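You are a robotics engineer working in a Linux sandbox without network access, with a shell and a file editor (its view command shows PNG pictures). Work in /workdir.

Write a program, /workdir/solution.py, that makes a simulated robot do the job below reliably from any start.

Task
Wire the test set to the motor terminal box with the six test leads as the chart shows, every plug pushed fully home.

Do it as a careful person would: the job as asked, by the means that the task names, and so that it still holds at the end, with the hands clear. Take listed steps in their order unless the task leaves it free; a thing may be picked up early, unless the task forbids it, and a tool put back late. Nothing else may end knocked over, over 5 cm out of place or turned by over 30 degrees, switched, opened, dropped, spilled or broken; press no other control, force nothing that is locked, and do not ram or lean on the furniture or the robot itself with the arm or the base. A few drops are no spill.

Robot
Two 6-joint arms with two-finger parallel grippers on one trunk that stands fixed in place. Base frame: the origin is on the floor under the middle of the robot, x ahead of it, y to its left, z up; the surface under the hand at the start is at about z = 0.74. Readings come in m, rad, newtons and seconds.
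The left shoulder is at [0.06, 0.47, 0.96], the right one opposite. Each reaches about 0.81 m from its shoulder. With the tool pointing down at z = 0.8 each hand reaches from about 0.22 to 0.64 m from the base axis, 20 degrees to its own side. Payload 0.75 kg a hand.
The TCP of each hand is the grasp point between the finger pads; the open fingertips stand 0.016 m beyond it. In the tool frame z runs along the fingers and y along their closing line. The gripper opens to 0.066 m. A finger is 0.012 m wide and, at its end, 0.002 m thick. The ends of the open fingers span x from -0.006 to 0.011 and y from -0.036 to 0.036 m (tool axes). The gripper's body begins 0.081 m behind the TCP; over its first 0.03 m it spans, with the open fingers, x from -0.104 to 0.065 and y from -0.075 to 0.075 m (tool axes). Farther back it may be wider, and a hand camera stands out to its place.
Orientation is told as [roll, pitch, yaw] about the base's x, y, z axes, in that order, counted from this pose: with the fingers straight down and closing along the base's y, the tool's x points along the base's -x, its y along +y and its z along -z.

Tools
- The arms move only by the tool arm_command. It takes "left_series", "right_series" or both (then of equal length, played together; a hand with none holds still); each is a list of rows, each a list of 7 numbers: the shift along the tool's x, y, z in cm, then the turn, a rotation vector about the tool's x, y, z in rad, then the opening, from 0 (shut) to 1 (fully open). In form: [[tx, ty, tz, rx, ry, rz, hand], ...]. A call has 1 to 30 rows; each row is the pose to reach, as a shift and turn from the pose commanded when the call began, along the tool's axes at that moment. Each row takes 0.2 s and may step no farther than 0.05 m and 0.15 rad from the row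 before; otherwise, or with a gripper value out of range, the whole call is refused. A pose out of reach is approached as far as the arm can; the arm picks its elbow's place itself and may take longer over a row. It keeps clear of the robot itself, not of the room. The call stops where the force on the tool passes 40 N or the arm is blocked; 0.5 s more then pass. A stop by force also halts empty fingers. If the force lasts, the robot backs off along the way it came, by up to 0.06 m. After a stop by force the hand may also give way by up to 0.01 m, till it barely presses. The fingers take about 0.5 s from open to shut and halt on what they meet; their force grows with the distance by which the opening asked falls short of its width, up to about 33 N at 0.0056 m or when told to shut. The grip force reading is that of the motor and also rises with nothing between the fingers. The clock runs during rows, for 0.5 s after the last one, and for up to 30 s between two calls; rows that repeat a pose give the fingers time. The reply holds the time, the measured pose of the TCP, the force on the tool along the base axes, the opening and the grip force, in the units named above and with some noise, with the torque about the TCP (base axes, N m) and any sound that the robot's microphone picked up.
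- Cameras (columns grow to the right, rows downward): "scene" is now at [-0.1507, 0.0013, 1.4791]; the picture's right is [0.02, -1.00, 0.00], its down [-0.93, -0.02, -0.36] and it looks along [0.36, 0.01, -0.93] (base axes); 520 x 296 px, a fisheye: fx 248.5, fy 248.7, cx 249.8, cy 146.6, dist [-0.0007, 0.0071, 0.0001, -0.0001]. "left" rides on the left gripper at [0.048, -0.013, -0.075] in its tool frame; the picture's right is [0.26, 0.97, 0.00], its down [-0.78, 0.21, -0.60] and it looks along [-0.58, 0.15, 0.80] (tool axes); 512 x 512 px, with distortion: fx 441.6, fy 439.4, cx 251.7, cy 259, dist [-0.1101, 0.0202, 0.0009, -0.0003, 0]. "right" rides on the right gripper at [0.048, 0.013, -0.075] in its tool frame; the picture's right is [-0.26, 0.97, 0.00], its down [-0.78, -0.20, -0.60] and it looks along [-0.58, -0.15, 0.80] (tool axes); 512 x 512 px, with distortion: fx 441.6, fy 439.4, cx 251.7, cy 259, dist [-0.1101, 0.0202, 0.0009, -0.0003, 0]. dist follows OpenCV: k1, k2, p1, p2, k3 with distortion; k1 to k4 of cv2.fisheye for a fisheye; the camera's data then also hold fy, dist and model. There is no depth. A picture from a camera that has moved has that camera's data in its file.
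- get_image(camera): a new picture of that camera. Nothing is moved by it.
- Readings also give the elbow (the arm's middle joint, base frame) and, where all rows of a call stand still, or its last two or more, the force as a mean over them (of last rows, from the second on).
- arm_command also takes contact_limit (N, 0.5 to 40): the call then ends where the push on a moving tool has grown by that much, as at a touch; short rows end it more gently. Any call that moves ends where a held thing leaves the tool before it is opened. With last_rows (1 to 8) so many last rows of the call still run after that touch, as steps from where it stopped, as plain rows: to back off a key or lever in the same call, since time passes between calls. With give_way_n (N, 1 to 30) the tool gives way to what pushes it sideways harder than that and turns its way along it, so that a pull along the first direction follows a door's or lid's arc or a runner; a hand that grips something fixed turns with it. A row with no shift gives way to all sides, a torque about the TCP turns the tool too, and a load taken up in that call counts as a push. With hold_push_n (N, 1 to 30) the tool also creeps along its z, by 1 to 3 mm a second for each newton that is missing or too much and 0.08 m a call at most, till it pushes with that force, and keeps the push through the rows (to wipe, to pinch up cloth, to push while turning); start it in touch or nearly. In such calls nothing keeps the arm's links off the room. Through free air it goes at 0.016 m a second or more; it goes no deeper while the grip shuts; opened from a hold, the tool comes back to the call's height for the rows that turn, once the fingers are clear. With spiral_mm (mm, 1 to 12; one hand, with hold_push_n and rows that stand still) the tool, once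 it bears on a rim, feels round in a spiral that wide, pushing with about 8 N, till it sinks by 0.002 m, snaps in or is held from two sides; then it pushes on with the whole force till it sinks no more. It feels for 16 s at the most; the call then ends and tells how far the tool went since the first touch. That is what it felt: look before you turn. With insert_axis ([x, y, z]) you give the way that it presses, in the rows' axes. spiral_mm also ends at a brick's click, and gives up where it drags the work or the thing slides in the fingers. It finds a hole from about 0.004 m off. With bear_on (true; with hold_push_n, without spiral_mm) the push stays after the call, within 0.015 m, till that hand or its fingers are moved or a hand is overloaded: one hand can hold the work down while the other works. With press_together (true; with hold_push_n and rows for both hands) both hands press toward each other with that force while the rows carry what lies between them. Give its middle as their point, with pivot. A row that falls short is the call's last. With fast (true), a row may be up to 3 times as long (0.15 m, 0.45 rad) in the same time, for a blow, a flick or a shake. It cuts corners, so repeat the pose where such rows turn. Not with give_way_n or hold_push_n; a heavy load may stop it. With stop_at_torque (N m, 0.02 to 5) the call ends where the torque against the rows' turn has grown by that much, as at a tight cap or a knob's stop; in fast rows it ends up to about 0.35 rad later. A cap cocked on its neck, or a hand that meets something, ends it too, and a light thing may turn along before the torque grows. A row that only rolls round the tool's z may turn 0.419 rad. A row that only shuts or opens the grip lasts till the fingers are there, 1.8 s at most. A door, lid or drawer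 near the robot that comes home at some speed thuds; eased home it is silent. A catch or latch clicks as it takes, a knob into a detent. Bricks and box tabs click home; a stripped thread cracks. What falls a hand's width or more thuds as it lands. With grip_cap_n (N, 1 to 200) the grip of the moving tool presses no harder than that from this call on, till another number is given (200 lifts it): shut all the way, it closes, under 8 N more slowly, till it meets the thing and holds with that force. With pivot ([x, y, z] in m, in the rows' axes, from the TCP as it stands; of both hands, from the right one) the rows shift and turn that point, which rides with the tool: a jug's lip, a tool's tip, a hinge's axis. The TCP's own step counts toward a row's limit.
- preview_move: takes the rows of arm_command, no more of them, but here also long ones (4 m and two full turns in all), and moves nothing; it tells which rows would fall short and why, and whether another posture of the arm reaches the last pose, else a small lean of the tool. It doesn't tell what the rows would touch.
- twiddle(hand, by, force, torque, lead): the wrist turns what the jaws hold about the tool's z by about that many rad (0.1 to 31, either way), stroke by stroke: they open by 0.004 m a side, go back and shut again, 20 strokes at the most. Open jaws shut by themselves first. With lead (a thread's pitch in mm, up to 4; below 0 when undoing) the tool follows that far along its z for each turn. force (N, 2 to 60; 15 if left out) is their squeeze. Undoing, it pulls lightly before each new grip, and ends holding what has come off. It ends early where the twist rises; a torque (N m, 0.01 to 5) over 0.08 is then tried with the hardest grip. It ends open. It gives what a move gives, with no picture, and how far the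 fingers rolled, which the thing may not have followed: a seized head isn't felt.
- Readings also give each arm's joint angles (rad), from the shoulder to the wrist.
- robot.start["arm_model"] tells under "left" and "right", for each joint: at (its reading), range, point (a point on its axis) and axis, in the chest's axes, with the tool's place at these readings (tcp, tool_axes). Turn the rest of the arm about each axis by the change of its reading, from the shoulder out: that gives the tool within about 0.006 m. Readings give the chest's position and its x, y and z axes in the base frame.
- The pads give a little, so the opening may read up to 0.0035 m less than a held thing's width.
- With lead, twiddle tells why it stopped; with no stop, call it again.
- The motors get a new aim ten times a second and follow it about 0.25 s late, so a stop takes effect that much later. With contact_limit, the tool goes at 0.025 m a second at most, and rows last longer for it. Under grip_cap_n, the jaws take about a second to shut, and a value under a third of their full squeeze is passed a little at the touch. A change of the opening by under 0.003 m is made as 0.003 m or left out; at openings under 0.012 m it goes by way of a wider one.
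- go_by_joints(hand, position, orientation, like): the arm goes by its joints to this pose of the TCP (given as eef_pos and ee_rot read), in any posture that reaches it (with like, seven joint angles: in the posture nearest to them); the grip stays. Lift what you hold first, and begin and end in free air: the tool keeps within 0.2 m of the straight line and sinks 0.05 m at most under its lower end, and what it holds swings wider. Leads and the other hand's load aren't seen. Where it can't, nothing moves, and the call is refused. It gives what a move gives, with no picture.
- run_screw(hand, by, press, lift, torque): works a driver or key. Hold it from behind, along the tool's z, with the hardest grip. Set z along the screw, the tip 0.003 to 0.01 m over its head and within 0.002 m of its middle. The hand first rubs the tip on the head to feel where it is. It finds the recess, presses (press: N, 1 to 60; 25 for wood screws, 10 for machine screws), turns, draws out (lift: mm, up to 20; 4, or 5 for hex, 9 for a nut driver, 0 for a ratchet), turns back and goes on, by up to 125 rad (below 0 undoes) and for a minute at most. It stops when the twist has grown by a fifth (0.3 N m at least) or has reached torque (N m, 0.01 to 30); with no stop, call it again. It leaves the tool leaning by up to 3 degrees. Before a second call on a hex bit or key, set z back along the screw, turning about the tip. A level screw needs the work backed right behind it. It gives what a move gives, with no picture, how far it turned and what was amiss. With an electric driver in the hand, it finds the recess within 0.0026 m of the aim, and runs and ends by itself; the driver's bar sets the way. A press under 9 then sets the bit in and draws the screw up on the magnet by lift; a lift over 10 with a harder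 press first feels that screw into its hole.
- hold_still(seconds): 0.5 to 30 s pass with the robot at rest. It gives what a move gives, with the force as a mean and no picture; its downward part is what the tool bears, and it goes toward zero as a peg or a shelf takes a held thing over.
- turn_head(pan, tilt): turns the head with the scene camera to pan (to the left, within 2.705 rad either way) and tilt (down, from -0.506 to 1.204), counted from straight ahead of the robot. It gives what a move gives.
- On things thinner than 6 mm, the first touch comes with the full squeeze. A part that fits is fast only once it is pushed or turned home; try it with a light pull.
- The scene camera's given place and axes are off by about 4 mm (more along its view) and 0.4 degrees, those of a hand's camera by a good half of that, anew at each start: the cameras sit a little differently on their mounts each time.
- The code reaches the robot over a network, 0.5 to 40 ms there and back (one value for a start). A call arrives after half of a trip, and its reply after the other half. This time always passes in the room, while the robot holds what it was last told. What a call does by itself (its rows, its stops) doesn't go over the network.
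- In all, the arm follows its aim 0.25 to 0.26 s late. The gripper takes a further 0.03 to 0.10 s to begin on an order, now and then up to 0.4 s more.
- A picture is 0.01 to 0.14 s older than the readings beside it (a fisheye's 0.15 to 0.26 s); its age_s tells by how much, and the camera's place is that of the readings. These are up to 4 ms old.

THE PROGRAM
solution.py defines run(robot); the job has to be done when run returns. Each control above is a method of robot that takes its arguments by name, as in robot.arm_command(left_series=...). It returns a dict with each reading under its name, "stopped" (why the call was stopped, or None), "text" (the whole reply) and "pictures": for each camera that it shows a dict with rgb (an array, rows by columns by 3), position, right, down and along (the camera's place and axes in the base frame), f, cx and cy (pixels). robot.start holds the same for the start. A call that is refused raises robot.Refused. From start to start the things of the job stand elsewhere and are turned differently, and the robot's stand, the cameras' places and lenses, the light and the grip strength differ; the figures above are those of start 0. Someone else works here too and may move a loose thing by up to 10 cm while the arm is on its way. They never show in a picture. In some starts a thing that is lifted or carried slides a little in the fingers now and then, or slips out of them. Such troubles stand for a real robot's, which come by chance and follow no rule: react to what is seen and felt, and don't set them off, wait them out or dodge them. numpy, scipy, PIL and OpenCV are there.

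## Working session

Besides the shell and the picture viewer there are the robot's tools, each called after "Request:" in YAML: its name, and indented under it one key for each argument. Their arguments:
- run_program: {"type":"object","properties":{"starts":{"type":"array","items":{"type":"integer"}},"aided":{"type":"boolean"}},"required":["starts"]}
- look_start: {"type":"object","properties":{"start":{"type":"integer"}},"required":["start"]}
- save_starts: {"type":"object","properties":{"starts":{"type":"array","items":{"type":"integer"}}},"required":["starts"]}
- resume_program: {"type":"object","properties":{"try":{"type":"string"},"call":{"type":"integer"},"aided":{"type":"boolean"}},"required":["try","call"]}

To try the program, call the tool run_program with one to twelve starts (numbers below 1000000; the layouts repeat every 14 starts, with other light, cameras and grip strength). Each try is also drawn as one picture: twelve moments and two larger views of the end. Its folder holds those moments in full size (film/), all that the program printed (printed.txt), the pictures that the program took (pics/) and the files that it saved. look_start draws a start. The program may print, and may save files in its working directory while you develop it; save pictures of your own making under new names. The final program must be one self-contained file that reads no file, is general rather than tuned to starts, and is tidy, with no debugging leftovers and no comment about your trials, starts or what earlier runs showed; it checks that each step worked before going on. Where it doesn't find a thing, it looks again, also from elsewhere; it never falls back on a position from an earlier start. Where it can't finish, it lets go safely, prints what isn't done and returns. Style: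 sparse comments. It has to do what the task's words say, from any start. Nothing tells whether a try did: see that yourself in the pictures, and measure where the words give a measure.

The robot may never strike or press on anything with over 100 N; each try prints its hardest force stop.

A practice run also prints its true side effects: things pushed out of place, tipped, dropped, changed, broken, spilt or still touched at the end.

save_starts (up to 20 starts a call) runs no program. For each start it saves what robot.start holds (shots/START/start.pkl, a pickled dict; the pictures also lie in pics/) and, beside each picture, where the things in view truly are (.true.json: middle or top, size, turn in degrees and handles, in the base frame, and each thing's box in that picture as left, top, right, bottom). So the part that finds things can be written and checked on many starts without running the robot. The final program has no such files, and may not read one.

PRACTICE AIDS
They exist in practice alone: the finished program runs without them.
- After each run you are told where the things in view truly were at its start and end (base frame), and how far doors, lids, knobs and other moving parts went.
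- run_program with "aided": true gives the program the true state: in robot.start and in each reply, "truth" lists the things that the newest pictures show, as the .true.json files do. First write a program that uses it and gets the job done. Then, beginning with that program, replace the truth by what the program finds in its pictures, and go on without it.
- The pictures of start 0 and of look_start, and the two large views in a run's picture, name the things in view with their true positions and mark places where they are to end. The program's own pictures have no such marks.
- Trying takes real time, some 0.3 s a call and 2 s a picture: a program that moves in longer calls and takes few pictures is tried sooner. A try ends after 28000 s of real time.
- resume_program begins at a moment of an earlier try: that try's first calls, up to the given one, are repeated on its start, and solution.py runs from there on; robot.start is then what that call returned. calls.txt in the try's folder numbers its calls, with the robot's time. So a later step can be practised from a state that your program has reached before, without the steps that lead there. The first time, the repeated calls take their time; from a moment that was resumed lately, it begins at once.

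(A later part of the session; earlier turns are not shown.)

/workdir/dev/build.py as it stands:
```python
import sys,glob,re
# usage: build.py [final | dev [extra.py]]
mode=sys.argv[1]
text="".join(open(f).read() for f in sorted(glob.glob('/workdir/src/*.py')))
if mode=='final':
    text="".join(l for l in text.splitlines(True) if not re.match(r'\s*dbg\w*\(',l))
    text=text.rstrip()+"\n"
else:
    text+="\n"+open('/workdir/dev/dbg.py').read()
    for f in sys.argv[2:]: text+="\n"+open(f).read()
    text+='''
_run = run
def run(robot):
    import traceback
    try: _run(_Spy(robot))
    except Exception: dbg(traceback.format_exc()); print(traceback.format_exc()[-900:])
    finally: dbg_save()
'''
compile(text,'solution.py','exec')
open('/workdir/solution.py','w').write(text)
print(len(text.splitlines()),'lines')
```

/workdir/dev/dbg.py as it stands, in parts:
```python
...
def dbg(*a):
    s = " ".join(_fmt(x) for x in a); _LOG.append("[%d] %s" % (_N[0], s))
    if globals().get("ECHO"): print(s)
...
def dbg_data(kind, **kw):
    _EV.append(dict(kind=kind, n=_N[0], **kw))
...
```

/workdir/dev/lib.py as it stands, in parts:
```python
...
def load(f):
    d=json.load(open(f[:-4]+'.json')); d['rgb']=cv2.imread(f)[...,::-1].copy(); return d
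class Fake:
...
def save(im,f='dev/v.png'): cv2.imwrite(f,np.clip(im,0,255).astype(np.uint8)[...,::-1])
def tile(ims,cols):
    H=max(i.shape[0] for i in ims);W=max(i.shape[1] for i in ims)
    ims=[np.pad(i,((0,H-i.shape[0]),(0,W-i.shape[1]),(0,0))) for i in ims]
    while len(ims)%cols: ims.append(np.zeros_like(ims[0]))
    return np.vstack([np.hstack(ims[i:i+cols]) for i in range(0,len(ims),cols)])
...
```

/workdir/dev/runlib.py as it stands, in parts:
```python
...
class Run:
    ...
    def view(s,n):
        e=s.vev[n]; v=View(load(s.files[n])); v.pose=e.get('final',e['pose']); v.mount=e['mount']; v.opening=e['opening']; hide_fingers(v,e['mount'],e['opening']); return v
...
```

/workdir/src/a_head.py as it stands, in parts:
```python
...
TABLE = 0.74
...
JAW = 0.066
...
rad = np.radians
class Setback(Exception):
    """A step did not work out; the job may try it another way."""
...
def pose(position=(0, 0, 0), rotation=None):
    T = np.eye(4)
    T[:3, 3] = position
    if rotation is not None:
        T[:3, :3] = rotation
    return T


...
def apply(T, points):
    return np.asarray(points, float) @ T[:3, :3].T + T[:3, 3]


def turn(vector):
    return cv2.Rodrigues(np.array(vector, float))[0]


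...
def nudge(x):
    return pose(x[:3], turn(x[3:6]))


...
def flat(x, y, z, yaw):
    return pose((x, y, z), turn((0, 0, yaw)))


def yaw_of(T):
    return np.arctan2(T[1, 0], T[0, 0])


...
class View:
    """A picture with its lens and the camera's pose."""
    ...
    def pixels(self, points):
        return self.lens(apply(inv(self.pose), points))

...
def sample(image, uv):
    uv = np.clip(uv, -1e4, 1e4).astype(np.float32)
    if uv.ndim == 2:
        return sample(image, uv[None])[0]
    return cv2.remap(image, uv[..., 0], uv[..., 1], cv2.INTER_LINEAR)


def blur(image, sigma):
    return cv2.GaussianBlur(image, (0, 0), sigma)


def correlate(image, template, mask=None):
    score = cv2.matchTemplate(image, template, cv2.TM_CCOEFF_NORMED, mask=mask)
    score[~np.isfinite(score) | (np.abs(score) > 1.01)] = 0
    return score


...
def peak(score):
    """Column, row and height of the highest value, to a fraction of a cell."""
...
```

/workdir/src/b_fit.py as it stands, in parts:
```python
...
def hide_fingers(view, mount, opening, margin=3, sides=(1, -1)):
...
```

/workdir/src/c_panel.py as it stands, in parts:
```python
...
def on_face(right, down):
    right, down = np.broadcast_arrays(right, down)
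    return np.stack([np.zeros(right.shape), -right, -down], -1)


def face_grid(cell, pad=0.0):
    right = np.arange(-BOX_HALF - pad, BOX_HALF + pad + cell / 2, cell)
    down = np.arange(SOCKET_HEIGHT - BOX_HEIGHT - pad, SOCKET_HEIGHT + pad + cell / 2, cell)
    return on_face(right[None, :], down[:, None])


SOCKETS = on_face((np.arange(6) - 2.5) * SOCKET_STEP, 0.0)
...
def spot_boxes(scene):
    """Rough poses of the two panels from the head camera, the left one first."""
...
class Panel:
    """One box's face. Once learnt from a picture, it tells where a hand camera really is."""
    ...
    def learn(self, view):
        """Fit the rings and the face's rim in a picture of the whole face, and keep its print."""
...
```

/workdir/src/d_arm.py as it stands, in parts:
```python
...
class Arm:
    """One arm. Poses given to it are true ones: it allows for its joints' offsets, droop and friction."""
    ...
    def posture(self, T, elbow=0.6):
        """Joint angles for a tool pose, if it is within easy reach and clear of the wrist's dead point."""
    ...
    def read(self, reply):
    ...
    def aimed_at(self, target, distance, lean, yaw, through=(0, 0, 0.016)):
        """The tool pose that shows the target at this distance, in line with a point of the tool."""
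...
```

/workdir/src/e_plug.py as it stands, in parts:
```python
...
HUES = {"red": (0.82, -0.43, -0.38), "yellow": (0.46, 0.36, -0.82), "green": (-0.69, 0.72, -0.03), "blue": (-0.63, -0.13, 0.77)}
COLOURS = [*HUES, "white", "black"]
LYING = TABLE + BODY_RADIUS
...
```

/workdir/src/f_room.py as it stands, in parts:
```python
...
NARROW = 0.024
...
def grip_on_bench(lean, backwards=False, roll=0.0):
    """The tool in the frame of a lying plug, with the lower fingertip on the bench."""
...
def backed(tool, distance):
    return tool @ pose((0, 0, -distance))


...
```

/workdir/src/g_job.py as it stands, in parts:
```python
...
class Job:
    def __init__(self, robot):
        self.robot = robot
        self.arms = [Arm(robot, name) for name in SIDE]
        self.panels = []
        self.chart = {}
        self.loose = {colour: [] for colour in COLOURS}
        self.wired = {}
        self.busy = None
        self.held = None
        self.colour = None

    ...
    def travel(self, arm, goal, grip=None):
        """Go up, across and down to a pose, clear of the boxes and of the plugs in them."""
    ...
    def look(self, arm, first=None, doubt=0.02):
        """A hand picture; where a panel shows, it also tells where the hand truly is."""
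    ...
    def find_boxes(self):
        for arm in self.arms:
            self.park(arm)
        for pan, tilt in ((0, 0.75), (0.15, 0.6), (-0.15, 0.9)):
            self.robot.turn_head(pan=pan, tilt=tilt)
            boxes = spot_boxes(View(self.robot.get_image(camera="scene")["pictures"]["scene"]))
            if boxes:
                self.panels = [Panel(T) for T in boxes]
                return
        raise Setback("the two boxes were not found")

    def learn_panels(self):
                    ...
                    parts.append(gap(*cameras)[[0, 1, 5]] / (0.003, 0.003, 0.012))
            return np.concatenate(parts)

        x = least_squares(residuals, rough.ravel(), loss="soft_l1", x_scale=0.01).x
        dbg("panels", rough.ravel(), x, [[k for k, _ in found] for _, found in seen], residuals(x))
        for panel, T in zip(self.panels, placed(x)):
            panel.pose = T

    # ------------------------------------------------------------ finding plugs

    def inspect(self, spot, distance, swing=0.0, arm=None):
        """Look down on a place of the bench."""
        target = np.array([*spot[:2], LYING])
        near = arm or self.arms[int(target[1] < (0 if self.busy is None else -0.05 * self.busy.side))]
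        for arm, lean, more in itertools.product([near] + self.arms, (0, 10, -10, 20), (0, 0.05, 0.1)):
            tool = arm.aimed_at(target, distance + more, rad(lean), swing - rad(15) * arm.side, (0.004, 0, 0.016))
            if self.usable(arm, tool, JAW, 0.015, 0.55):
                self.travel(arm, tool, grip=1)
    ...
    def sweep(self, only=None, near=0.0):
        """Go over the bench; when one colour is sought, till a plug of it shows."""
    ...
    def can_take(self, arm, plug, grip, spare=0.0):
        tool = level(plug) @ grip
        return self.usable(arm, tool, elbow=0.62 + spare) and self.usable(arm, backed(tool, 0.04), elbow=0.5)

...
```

View /workdir/start0/pics/000_scene.png

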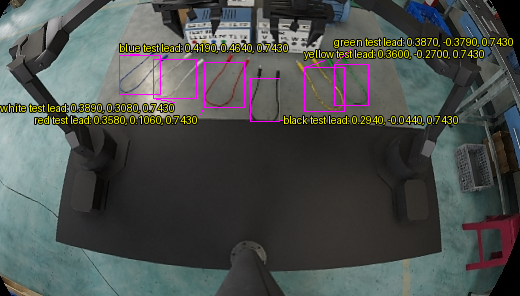

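View /workdir/runs/010_start0/film.png

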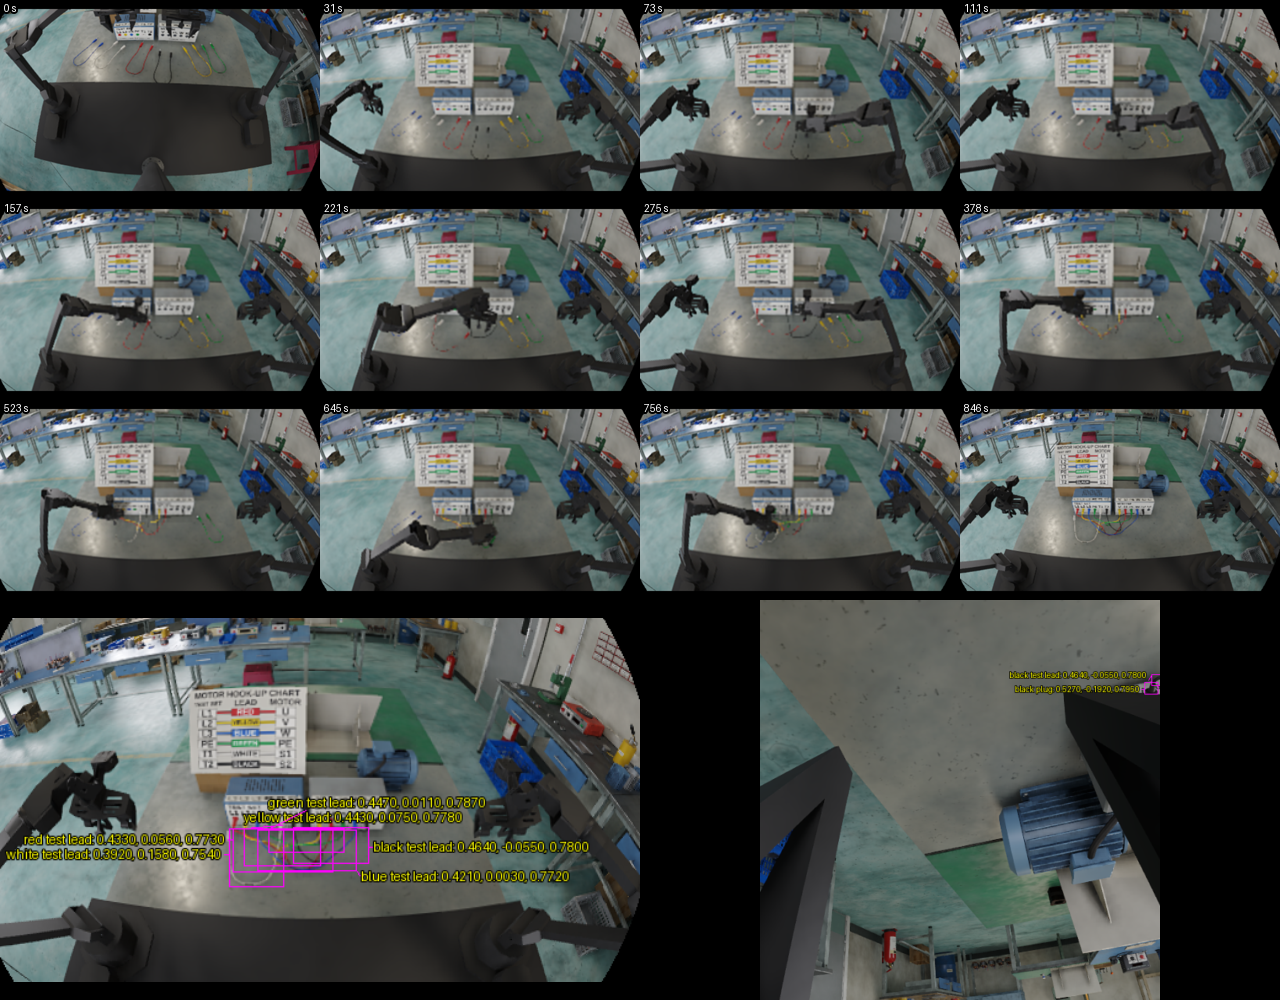

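```bash
cd /workdir && ls shots/0 shots/0/pics && python - <<'E'
import json,glob,numpy as np
for i in range(14):
    seen={}
    for f in glob.glob(f'shots/{i}/pics/*.true.json'):
        d=json.load(open(f))
        for t in (d if isinstance(d,list) else d.get('things',d)):
            c=t.get('centre') or t.get('middle') or t.get('top')
            seen[(t['name'],tuple(np.round(c,3)))]=t
    pl=sorted([(k[1][1],k[1][0],k[0].split()[0][:3],round(t['yaw']+90)) for k,t in seen.items() if 'plug' in k[0]],reverse=True)
    print(i,' '.join(f"{c}({x:.2f},{y:.2f},{(a+180)%360-180})" for y,x,c,a in pl), [k[1][1] for k in seen if 'chart' in k[0]])
E
```

```text
shots/0:
pics
start.pkl

shots/0/pics:
000_left.json
000_left.png
000_left.true.json
000_right.json
000_right.png
000_right.true.json
000_scene.json
000_scene.png
000_scene.true.json
0 blu(0.51,0.36,-36) whi(0.52,0.25,-38) whi(0.47,0.20,-37) red(0.50,0.09,-21) red(0.47,0.03,-21) bla(0.43,-0.03,-6) bla(0.42,-0.09,-6) yel(0.47,-0.18,26) yel(0.50,-0.24,26) gre(0.50,-0.31,18) []
1 whi(0.44,0.27,-8) whi(0.43,0.20,-8) red(0.41,0.09,25) red(0.44,0.03,24) bla(0.48,-0.06,11) bla(0.49,-0.12,15) yel(0.44,-0.20,-17) yel(0.42,-0.27,-28) gre(0.58,-0.32,-2) []
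2 blu(0.57,0.41,1) blu(0.58,0.35,-9) whi(0.50,0.26,-27) whi(0.47,0.20,-26) red(0.43,0.08,7) red(0.44,0.02,7) bla(0.43,-0.07,5) bla(0.43,-0.14,4) yel(0.48,-0.19,-7) yel(0.47,-0.26,-7) []
3 blu(0.55,0.32,1) blu(0.55,0.25,1) whi(0.46,0.20,17) whi(0.48,0.14,19) red(0.48,0.09,-3) bla(0.44,-0.10,-30) bla(0.41,-0.16,-31) yel(0.50,-0.19,-30) yel(0.46,-0.25,-30) gre(0.43,-0.40,5) []
4 blu(0.50,0.49,10) whi(0.58,0.43,-35) blu(0.52,0.43,10) whi(0.55,0.38,-35) red(0.48,0.24,-34) red(0.45,0.19,-34) bla(0.43,0.05,31) bla(0.46,-0.01,31) yel(0.36,-0.04,35) yel(0.40,-0.10,35) []
5 blu(0.48,0.34,0) blu(0.48,0.28,0) whi(0.48,0.19,16) whi(0.50,0.12,16) red(0.44,0.04,17) red(0.46,-0.02,17) bla(0.44,-0.10,6) bla(0.45,-0.17,9) yel(0.49,-0.21,-16) yel(0.47,-0.27,-24) []
6 blu(0.49,0.38,-12) blu(0.47,0.31,-12) whi(0.43,0.25,26) whi(0.47,0.19,25) red(0.48,0.14,15) red(0.50,0.07,16) bla(0.44,0.01,-20) bla(0.41,-0.05,-27) yel(0.38,-0.17,39) yel(0.42,-0.22,39) []
7 blu(0.56,0.35,19) blu(0.58,0.29,19) whi(0.51,0.24,-28) whi(0.48,0.18,-28) red(0.46,0.05,30) red(0.50,-0.01,30) bla(0.41,-0.07,12) bla(0.42,-0.14,11) yel(0.41,-0.23,-23) yel(0.38,-0.29,-29) []
8 blu(0.46,0.34,2) blu(0.47,0.27,2) whi(0.45,0.08,2) red(0.48,0.05,1) whi(0.45,0.01,2) bla(0.45,-0.10,-7) bla(0.44,-0.16,-7) yel(0.36,-0.22,32) yel(0.39,-0.27,39) []
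9 blu(0.40,0.30,17) blu(0.45,0.23,23) whi(0.48,0.16,-30) whi(0.45,0.10,-27) red(0.52,-0.02,-39) red(0.47,-0.07,-39) bla(0.41,-0.13,-30) yel(0.46,-0.19,-28) bla(0.38,-0.19,-30) yel(0.43,-0.25,-28) []
10 blu(0.60,0.44,21) whi(0.48,0.31,-6) whi(0.47,0.24,-6) red(0.50,0.18,-3) red(0.49,0.11,-3) bla(0.49,0.02,-12) bla(0.48,-0.05,-14) yel(0.49,-0.14,-31) yel(0.46,-0.19,-31) gre(0.49,-0.32,15) []
11 blu(0.42,0.31,7) whi(0.60,0.30,-36) whi(0.56,0.25,-36) blu(0.42,0.24,7) red(0.44,0.06,10) red(0.45,-0.00,8) bla(0.45,-0.11,-25) yel(0.49,-0.16,-13) bla(0.41,-0.20,-42) yel(0.48,-0.23,-4) []
12 blu(0.52,0.37,-31) blu(0.49,0.31,-31) whi(0.40,0.25,33) whi(0.43,0.19,33) red(0.46,0.07,13) red(0.48,0.00,13) bla(0.46,-0.07,24) bla(0.48,-0.13,23) yel(0.41,-0.21,6) yel(0.44,-0.27,5) []
13 blu(0.49,0.49,8) blu(0.50,0.42,8) whi(0.50,0.33,7) whi(0.51,0.27,7) red(0.43,0.24,-10) red(0.42,0.17,-10) bla(0.38,0.07,27) bla(0.41,0.01,24) yel(0.42,-0.05,-3) yel(0.41,-0.12,-14) []
```

```bash
cd /workdir && cat > dev/t9.py <<'E'
exec(open('/workdir/dev/runlib.py').read())
a=cv2.imread('runs/003_start0/pics/005_left.png')[::-1,::-1,::-1].astype(np.float32)
R=Run('010'); ns=sorted(R.files)[:7]; print(ns)
sc=cv2.imread(sorted(glob.glob('runs/010_start0/pics/*scene.png'))[-1])[...,::-1].astype(np.float32)
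print(glob.glob('runs/010_start0/pics/*scene.png'))
sc=cv2.resize(sc[40:168,140:268],None,fx=4,fy=4,interpolation=cv2.INTER_CUBIC)
save(tile([a,sc,R.view(ns[0]).rgb[::-1,::-1],R.view(ns[3]).rgb[::-1,::-1]],2))
E
python dev/t9.py; python - <<'E'
import json,glob
for i in range(14):
    for f in glob.glob(f'/workdir/shots/{i}/pics/*.true.json'):
        d=json.load(open(f))
        for t in (d if isinstance(d,list) else d.get('things',d)):
            if 'chart' in t['name']: print(i,t)
E
grep -o "chart[^}]*}" runs/00*/printed.txt | head -3
```

```text
[6, 8, 10, 14, 16, 18, 22]
['runs/010_start0/pics/000_scene.png', 'runs/010_start0/pics/005_scene.png']
runs/003_start0/printed.txt:chart', 'centre': [0.803, 0.213, 0.923], 'size': [0.42, 0.193, 0.365], 'yaw': -91.0, 'tilt': 0, 'foot_top_z': [0.74, 1.105]}
```

View /workdir/dev/v.png

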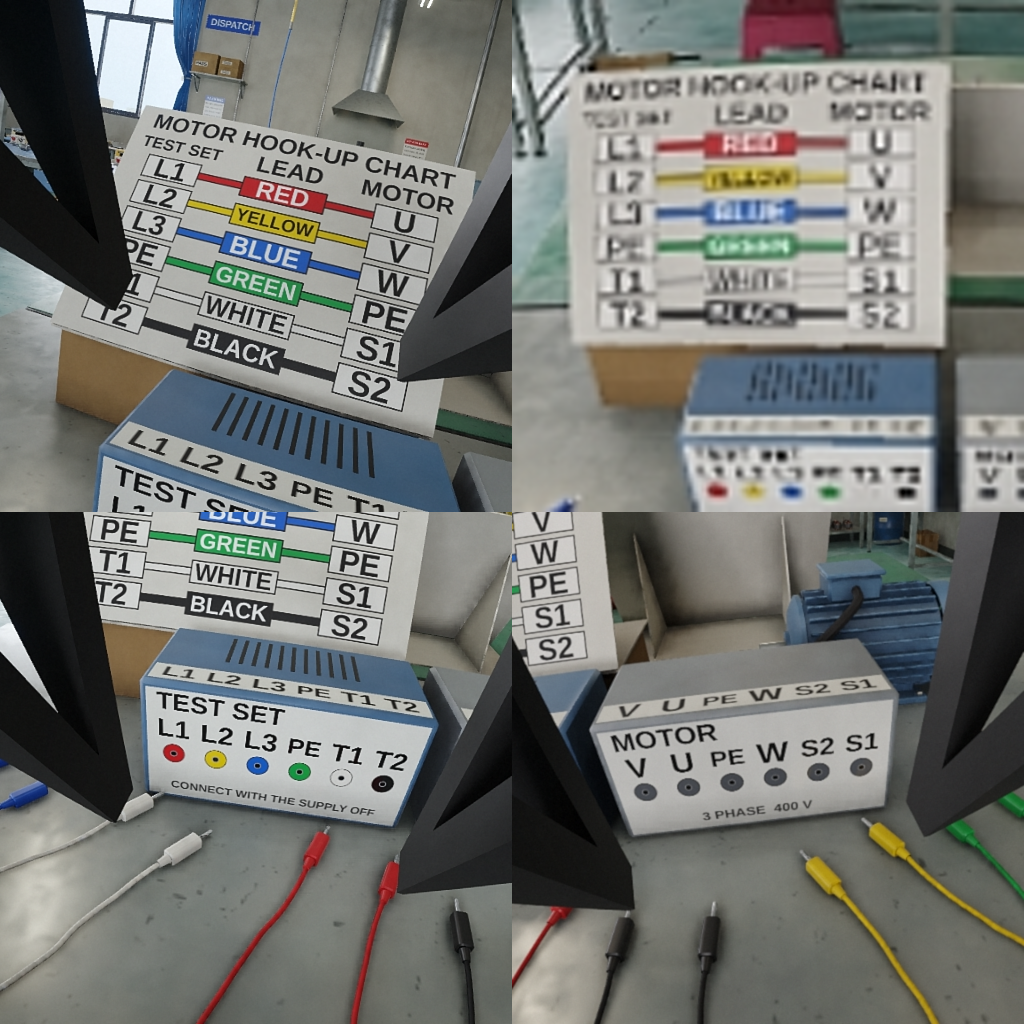

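```bash
cd /workdir && cat > dev/t10.py <<'E'
exec(open('/workdir/dev/runlib.py').read())
R=Run('010'); h=R.view(6); s=View(load('runs/010_start0/pics/005_scene.png'))
a=View(load('runs/003_start0/pics/005_left.png'))
# corners (board TL,TR,BR,BL) and bar centres
sp=(np.array([[570,70],[952,57],[945,347],[572,343]])-[512,0]+0.5)/4-0.5+[140,40]
bars_s=(np.array([[750,143],[750,179],[750,212],[750,245],[750,280],[750,314]])-[512,0]+0.5)/4-0.5+[140,40]
ap=511-np.array([[147,105],[476,170],[436,437],[52,322]]); bars_a=511-np.array([[282,194],[275,222],[265,252],[257,283],[247,317],[236,352]])
lab_a=511-np.array([[168,171],[405,219],[370,386],[112,319]])
def model(x):
    T=pose(x[:3],turn((0,0,x[3]))@turn((0,x[4],0))); 
    W,top,bot,p,cx=x[5:10]
    c=apply(T,on_face(np.array([-W,W,W,-W]),np.array([top,top,bot,bot]))); b=apply(T,on_face(0.0,(np.arange(6)-2.5)*p))
    l=apply(T,on_face(np.array([-cx,cx,cx,-cx]),np.array([-2.5,-2.5,2.5,2.5])*p))
    return c,b,l
def res(x):
    c,b,l=model(x); a.pose=a.told@nudge(x[10:16])
    return np.r_[(s.pixels(c)-sp).ravel()*3,(s.pixels(b)-bars_s).ravel()*3,(a.pixels(c)-ap).ravel(),(a.pixels(b)-bars_a).ravel(),(a.pixels(l)-lab_a).ravel(),x[10:13]/0.005,(x[5]-0.21)/0.001]
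r=least_squares(res,[0.8,0.21,0.96,0,0.5,0.21,-0.2,0.12,0.036,0.14,0,0,0,0,0,0]); x=r.x; print(x,np.abs(r.fun).max()); print(model(x)[0])
T=pose(x[:3],turn((0,0,x[3]))@turn((0,x[4],0))); res(x)
g=on_face(np.arange(-0.25,0.25,0.001)[None],np.arange(-0.22,0.18,0.001)[:,None])
save(tile([sample(v.rgb,v.pixels(apply(T,g))) for v in (a,s)],2))
E
python dev/t10.py
```

```text
[ 0.7718  0.2165  0.9629 -0.0343  0.5193  0.2104 -0.1811  0.1226  0.0374  0.1414  0.0086  0.0053 -0.0027  0.0274 -0.     -0.0194] 3.487501261092177
[[0.8688 0.4237 1.1202]
 [0.8544 0.0032 1.1202]
 [0.7038 0.0084 0.8565]
 [0.7182 0.4289 0.8565]]
```

View /workdir/dev/v.png

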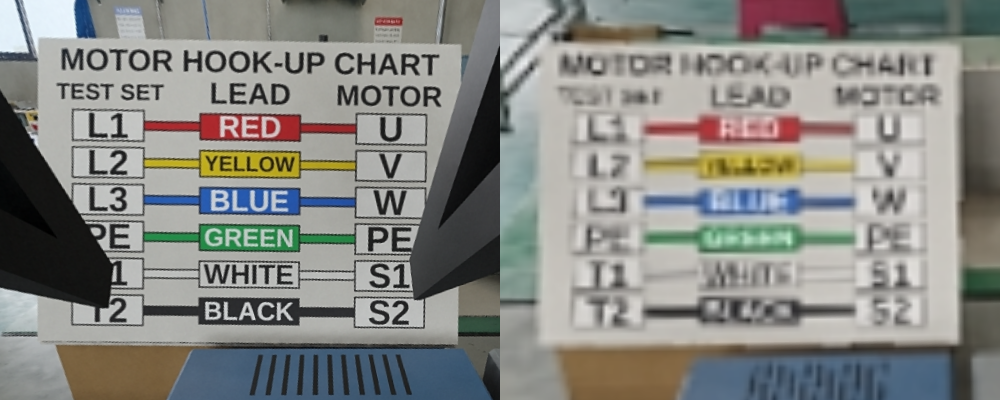

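```bash
cd /workdir && cat > src/c_read.py <<'E'
# ---------------------------------------------------------------- the chart

ROW_STEP, LABEL_ASIDE, LETTER_HEIGHT = 0.0375, 0.1414, 0.0225
CHART_LEAN, CHART_HEIGHT = rad(30), 0.217


def chart_grid(cell, pad=0.0):
    return on_face(np.arange(-0.195 - pad, 0.195 + pad, cell)[None, :], np.arange(-0.118 - pad, 0.12 + pad, cell)[:, None])


def chart_model(cell):
    """Six rows, each a bar between two labels."""
    grid = chart_grid(cell)
    aside, off = np.abs(grid[..., 1]), np.abs(grid[..., 2] % ROW_STEP - ROW_STEP / 2)
    model = np.ones(aside.shape, np.float32)
    model[(aside < 0.05) & (off < 0.013) | (aside < 0.106) & (off < 0.004)] = 0.4
    model[(np.abs(aside - LABEL_ASIDE) < 0.016) & (off < 0.011)] = 0.6
    return blur(model, 0.003 / cell)


def spot_chart(scene):
    """The chart's rough pose from the head camera, or None."""
    cell, best = 0.005, (0.45, None)
    grid, model, grey = chart_grid(cell), chart_model(cell), scene.rgb.min(2)
    along = np.arange(-0.9, 0.9, cell)
    strip = on_face(along[None, :], -grid[:, :1, 2])
    for yaw, x in itertools.product(rad(np.arange(-21, 21.1, 3)), np.arange(0.6, 1.0, 0.005)):
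        T = flat(x, 0, TABLE + CHART_HEIGHT, yaw) @ nudge([0, 0, 0, 0, CHART_LEAN, 0])
        score = correlate(sample(grey, scene.pixels(apply(T, strip))), model)[0]
        if score.max() > best[0]:
            best = score.max(), T @ pose((0, -grid[0, 0, 1] - along[score.argmax()], 0))
    dbg("chart", best[0], best[1] is not None and best[1][:3, 3])
    return best[1]


def label_shapes(panel):
    """The lettering over each socket, cut out and brought to the size that it has on the chart, at 1 mm a cell."""
    corner, shapes = face_grid(panel.CELL)[0, 0], []
    for socket in SOCKETS:
        (left, top), (right, bottom) = (((corner - socket - on_face(*at))[1:] / panel.CELL).round().astype(int)
                                        for at in ((-0.019, -0.040), (0.019, -0.012)))
        field = panel.print[top:bottom, left:right]
        ink = 1 - (field - field.min()) / (np.percentile(field, 80) - field.min())
        blots, count = ndi.label(ink > 0.5)
        letters = [k + 1 for k, (rows, _) in enumerate(ndi.find_objects(blots)) if rows.stop - rows.start > 0.009 / panel.CELL]
        rows, columns = ndi.find_objects(np.isin(blots, letters or range(count + 1)).astype(int))[0]
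        shape = np.pad(ink.clip(0, 1)[rows, columns], ((1, 1), (12, 12)))
        scale = 1000 * LETTER_HEIGHT / (rows.stop - rows.start)
        shapes.append([blur(cv2.resize(1 - shape, None, fx=scale * k, fy=scale * k, interpolation=cv2.INTER_AREA), 0.6) for k in (0.93, 1, 1.07)])
    return shapes


def read_rows(view, chart, shapes):
    """The rows' colours, and how like each label [row, column] is to each socket's [panel, socket]; 0 where hidden."""
    grey, model, best = view.rgb.min(2), chart_model(0.002), (0, None)
    for roll in rad(np.arange(-8, 8.1, 1)):
        T = chart @ nudge([0, 0, 0, roll, 0, 0])
        uv = view.pixels(apply(T, chart_grid(0.002, 0.08)))
        shown, picture = sample(view.free, uv) > 0.99, sample(grey, uv)
        c, r, score = peak(correlate(np.where(shown, picture, np.percentile(picture[shown], 70) if shown.any() else 0).astype(np.float32), model))
        if score > best[0]:
            best = score, T @ pose(on_face(c * 0.002 - 0.08, r * 0.002 - 0.08))
    dbg("rows", best[0])
    if best[0] < 0.4:
        return None

    def patch(image, right, row, wide, high):
        grid = on_face(right + np.arange(-wide, wide, 0.001)[None, :], (row - 2.5) * ROW_STEP + np.arange(-high, high, 0.001)[:, None])
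        return sample(image, view.pixels(apply(best[1], grid)))

    logs = np.log(view.rgb + 10)
    paper = np.percentile(patch(logs, 0, 2.5, 0.1, 0.1).reshape(-1, 3), 80, axis=0)
    bars = np.array([np.median(patch(logs, 0, row, 0.048, 0.012).reshape(-1, 3), 0) - paper for row in range(6)])
    chroma = bars - bars.mean(1, keepdims=True)
    plain = -np.linalg.norm(chroma, axis=1)
    likes = np.c_[chroma @ np.array(list(HUES.values())).T, plain + 0.3 * bars.mean(1), plain - 0.3 * bars.mean(1)]
    colours = [COLOURS[k] for k in linear_sum_assignment(-likes)[1]]
    scores = np.zeros((6, 2, 2, 6))
    for row, column in itertools.product(range(6), range(2)):
        right = (2 * column - 1) * LABEL_ASIDE
        if patch(view.free, right, row, 0.03, 0.014).min() > 0.99:
            label = patch(grey, right, row, 0.045, 0.021)
            scores[row, column] = [[max(correlate(label, shape).max() for shape in sizes) for sizes in panel] for panel in shapes]
    return colours, scores


def match_sockets(colours, scores):
    """Each lead's two sockets as (panel, place), or None if the labels read so far leave a doubt."""
    chart = {colour: [] for colour in colours}
    columns = max(((0, 1), (1, 0)), key=lambda order: sum(scores[:, column, panel].max(1).sum() for panel, column in enumerate(order)))
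    for panel, column in enumerate(columns):
        table = scores[:, column, panel]
        totals = sorted((table[range(6), order].sum(), order) for order in itertools.permutations(range(6)))
        dbg("match", totals[-1], totals[-1][0] - totals[-2][0], table[range(6), totals[-1][1]])
        if table[range(6), totals[-1][1]].min() < 0.6 or totals[-1][0] - totals[-2][0] < 0.08:
            return None
        for colour, place in zip(colours, totals[-1][1]):
            chart[colour].append((panel, place))
    return chart


E
python - <<'E'
import re
s=open('/workdir/src/g_job.py').read()
s=s.replace('''        self.chart = {}
''','''        self.board = None
        self.chart = {}
''')
s=s.replace('''            boxes = spot_boxes(View(self.robot.get_image(camera="scene")["pictures"]["scene"]))
            if boxes:
                self.panels = [Panel(T) for T in boxes]
                return
        raise Setback("the two boxes were not found")''','''            scene = View(self.robot.get_image(camera="scene")["pictures"]["scene"])
            boxes, self.board = spot_boxes(scene), spot_chart(scene)
            if boxes and self.board is not None:
                self.panels = [Panel(T) for T in boxes]
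                return
        raise Setback("the two boxes and the chart were not found")''')
s=s.replace('''    # ------------------------------------------------------------ finding plugs
''','''    def read_chart(self):
        """Match the chart's labels with those over the sockets."""
        shapes, seen = [label_shapes(panel) for panel in self.panels], {}
        arm = self.arms[int(self.board[1, 3] < 0)]
        for distance, aside, lean in ((0.6, 0, 42), (0.55, 0.09, 42), (0.55, -0.09, 42), (0.5, 0.12, 30), (0.5, -0.12, 30)):
            target = apply(self.board, (0, aside, 0))
            self.travel(arm, arm.aimed_at(target, distance, rad(lean), yaw_of(self.board) - rad(15) * arm.side, (-0.022, 0, 0.016)))
            rows = read_rows(self.look(arm), self.board, shapes)
            if rows:
                colours = tuple(rows[0])
                seen[colours] = np.maximum(seen.get(colours, 0), rows[1])
                self.chart = match_sockets(colours, seen[colours])
                dbg("== chart", self.chart)
                if self.chart:
                    return
        raise Setback("the chart could not be read")

    # ------------------------------------------------------------ finding plugs
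''')
s=re.sub(r'        self.chart = \{"red".*\n','        self.read_chart()\n',s)
open('/workdir/src/g_job.py','w').write(s)
E
cat > dev/t11.py <<'E'
exec(open('/workdir/dev/runlib.py').read())
ECHO=1
import time
R=Run('010'); s=View(load('runs/010_start0/pics/005_scene.png'))
t=time.time(); C=spot_chart(s); print(time.time()-t, np.degrees(yaw_of(C)))
B=spot_boxes(s); P=[Panel(T) for T in B]
for p,n in zip(P,(6,14)):
    v=R.view(n); print(p.learn(v))
sh=[label_shapes(p) for p in P]
a=View(load('runs/003_start0/pics/005_left.png')); hide_fingers(a,v.mount@np.eye(4) if 0 else R.view(6).mount,0.066)
t=time.time(); c,sc=read_rows(a,C,sh); print(c,time.time()-t); print(sc[:,0,0].round(2)); print(sc[:,1,1].round(2)); print(match_sockets(c,sc))
save(tile([np.dstack([cv2.resize(x[1],None,fx=2,fy=2)*255]*3) for p in sh for x in p],6))
arm=Arm(Fake(0),'left')
for d,aside,lean in ((0.6, 0, 42), (0.55, 0.09, 42), (0.55, -0.09, 42), (0.5, 0.12, 30), (0.5, -0.12, 30)):
    T=arm.aimed_at(apply(C,(0,aside,0)),d,rad(lean),-rad(15),(-0.022,0,0.016)); print(T[:3,3],arm.posture(T))
    a.pose=T@arm.mount; print(sample(a.free,a.pixels(apply(C,on_face(np.array([-.17,-.17,-.17,.17,.17,.17]),np.array([-.11,0,.11]*2))))))
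E
python dev/t11.py
```

```text
chart 0.6729 [0.7815 0.2197 0.957 ]
1.2001543045043945 -3.0000000000000004
box 0.7887 [0.548 0.141 0.795] 0
box 0.7413 [ 0.548 -0.131  0.795] 0
learn [1. 1. 1. 1. 0. 1. 1. 1. 1. 1.] 0.06576 1
True
learn [1. 1. 1. 1. 1. 1. 1. 1. 1. 1.] 0.1064 1
True
rows 0.5409
['red', 'yellow', 'blue', 'green', 'white', 'black'] 0.12578129768371582
[[0.79 0.73 0.81 0.41 0.39 0.4 ]
 [0.67 0.84 0.73 0.47 0.38 0.42]
 [0.   0.   0.   0.   0.   0.  ]
 [0.   0.   0.   0.   0.   0.  ]
 [0.   0.   0.   0.   0.   0.  ]
 [0.   0.   0.   0.   0.   0.  ]]
[[0.61 0.94 0.38 0.43 0.46 0.53]
 [0.96 0.72 0.36 0.62 0.42 0.42]
 [0.71 0.52 0.43 0.95 0.43 0.43]
 [0.   0.   0.   0.   0.   0.  ]
 [0.   0.   0.   0.   0.   0.  ]
 [0.   0.   0.   0.   0.   0.  ]]
match (np.float64(1.6429644227027893), (2, 1, 5, 4, 3, 0)) 0 [0.806 0.837 0.    0.    0.    0.   ]
None
[0.2842 0.2989 1.0442] [ 0.9621 -0.6368  2.355  -0.5779  0.9085  0.9405]
[1. 1. 1. 1. 1. 1.]
[0.3374 0.3813 1.0349] [ 0.3493 -0.6643  2.4014 -0.0934  0.6762  0.1373]
[1. 1. 1. 0. 0. 0.]
[0.328  0.2016 1.0349] [ 1.0345 -0.2505  2.0985 -0.6738  0.8446  1.1141]
[0. 0. 1. 1. 1. 1.]
[0.4099 0.3979 1.108 ] [ 0.1805 -0.3335  1.8446  0.0453  1.1094 -0.0914]
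[1. 1. 1. 0. 0. 0.]
[0.3973 0.1582 1.108 ] [ 0.8707  0.051   1.4388 -0.3083  1.2258  0.6499]
[0. 0. 1. 1. 1. 1.]
```

View /workdir/dev/v.png

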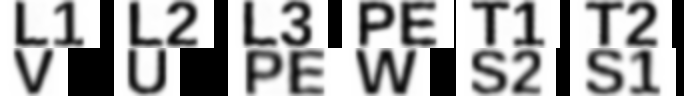

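```bash
cd /workdir && cat >> dev/t11.py <<'E'
a=View(load('runs/003_start0/pics/005_left.png')); hide_fingers(a,R.view(6).mount,0.066)
got=[]
_c=correlate
def correlate(i,t,m=None):
    if i.shape==(42,90) and (not got or got[-1] is not i): got.append(i)
    return _c(i,t,m)
read_rows(a,C,sh)
save(cv2.resize(tile([np.dstack([g]*3) for g in got]+[np.dstack([x[1]*200]*3) for x in sh[0][:5]],5),None,fx=2.5,fy=2.5,interpolation=cv2.INTER_CUBIC))
E
python dev/t11.py >/dev/null
```

```text
(no output)
```

View /workdir/dev/v.png

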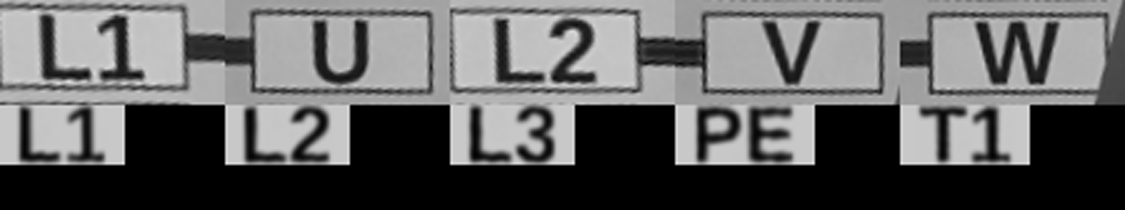

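```bash
cd /workdir && python - <<'E'
s=open('/workdir/src/c_read.py').read()
s=s.replace("0.0375, 0.1414, 0.0225","0.0375, 0.1414, 0.0245")
s=s.replace('''        shapes.append([blur(cv2.resize(1 - shape, None, fx=scale * k, fy=scale * k, interpolation=cv2.INTER_AREA), 0.6) for k in (0.93, 1, 1.07)])''','''        shapes.append([blur(cv2.resize(1 - shape, None, fx=scale * wide, fy=scale * high, interpolation=cv2.INTER_AREA), 0.6)
                       for wide in (0.9, 0.95, 1, 1.05, 1.1) for high in (0.94, 1, 1.06)])''')
s=s.replace("label = patch(grey, right, row, 0.045, 0.021)","label = patch(grey, right, row, 0.048, 0.023)")
open('/workdir/src/c_read.py','w').write(s)
E
python dev/t11.py 2>&1 | sed -n 10,24p
cat > dev/x_collect.py <<'E'
def wire(self):
    self.find_boxes(); self.learn_panels()
    try: self.read_chart()
    except Setback as e:
        dbg("!!", e)
        self.chart = {"red": [(0, 0), (1, 1)], "yellow": [(0, 1), (1, 0)], "blue": [(0, 2), (1, 3)], "green": [(0, 3), (1, 2)], "white": [(0, 4), (1, 5)], "black": [(0, 5), (1, 4)]}
    dbg_data("boxes", boxes=self.boxes)
    self.sweep()
    dbg("== loose", {c: len(v) for c, v in self.loose.items()})
    for t in [t for t in self.robot.truth]: pass
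    tr = {}
    for e in _EV:
        if e["kind"] == "truth":
            for t in e["truth"]:
                if t["name"] == "black plug": tr[tuple(t["centre"])] = t
    spot = np.mean(list(tr), 0)
    self.inspect(spot, 0.22); self.inspect(spot, 0.3, 0.5 * np.sign(spot[1]))
    for t in tr.values():
        plug = flat(t['centre'][0]+0.003,t['centre'][1],LYING,rad(t['yaw']+90))@pose((-0.0085,0,0))
        for lean in (30, 20, 10):
            grip = grip_on_bench(rad(lean)); arms = [a for a in self.arms[::-1] if self.can_take(a, plug, grip)]
            if arms:
                self.travel(arms[0], backed(plug @ grip, 0.04), grip=NARROW / JAW); self.look(arms[0]); break
Job.wire = wire
E
python dev/build.py dev dev/x_collect.py
```

```text
['red', 'yellow', 'blue', 'green', 'white', 'black'] 0.3464632034301758
[[0.97 0.74 0.81 0.44 0.48 0.51]
 [0.76 0.96 0.84 0.5  0.48 0.54]
 [0.   0.   0.   0.   0.   0.  ]
 [0.   0.   0.   0.   0.   0.  ]
 [0.   0.   0.   0.   0.   0.  ]
 [0.   0.   0.   0.   0.   0.  ]]
[[0.68 0.96 0.34 0.44 0.42 0.55]
 [0.96 0.67 0.35 0.63 0.4  0.38]
 [0.72 0.5  0.44 0.97 0.42 0.42]
 [0.   0.   0.   0.   0.   0.  ]
 [0.   0.   0.   0.   0.   0.  ]
 [0.   0.   0.   0.   0.   0.  ]]
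match (np.float64(1.9240067601203918), (0, 1, 5, 4, 3, 2)) 0 [0.969 0.955 0.    0.    0.    0.   ]
None
1480 lines
```

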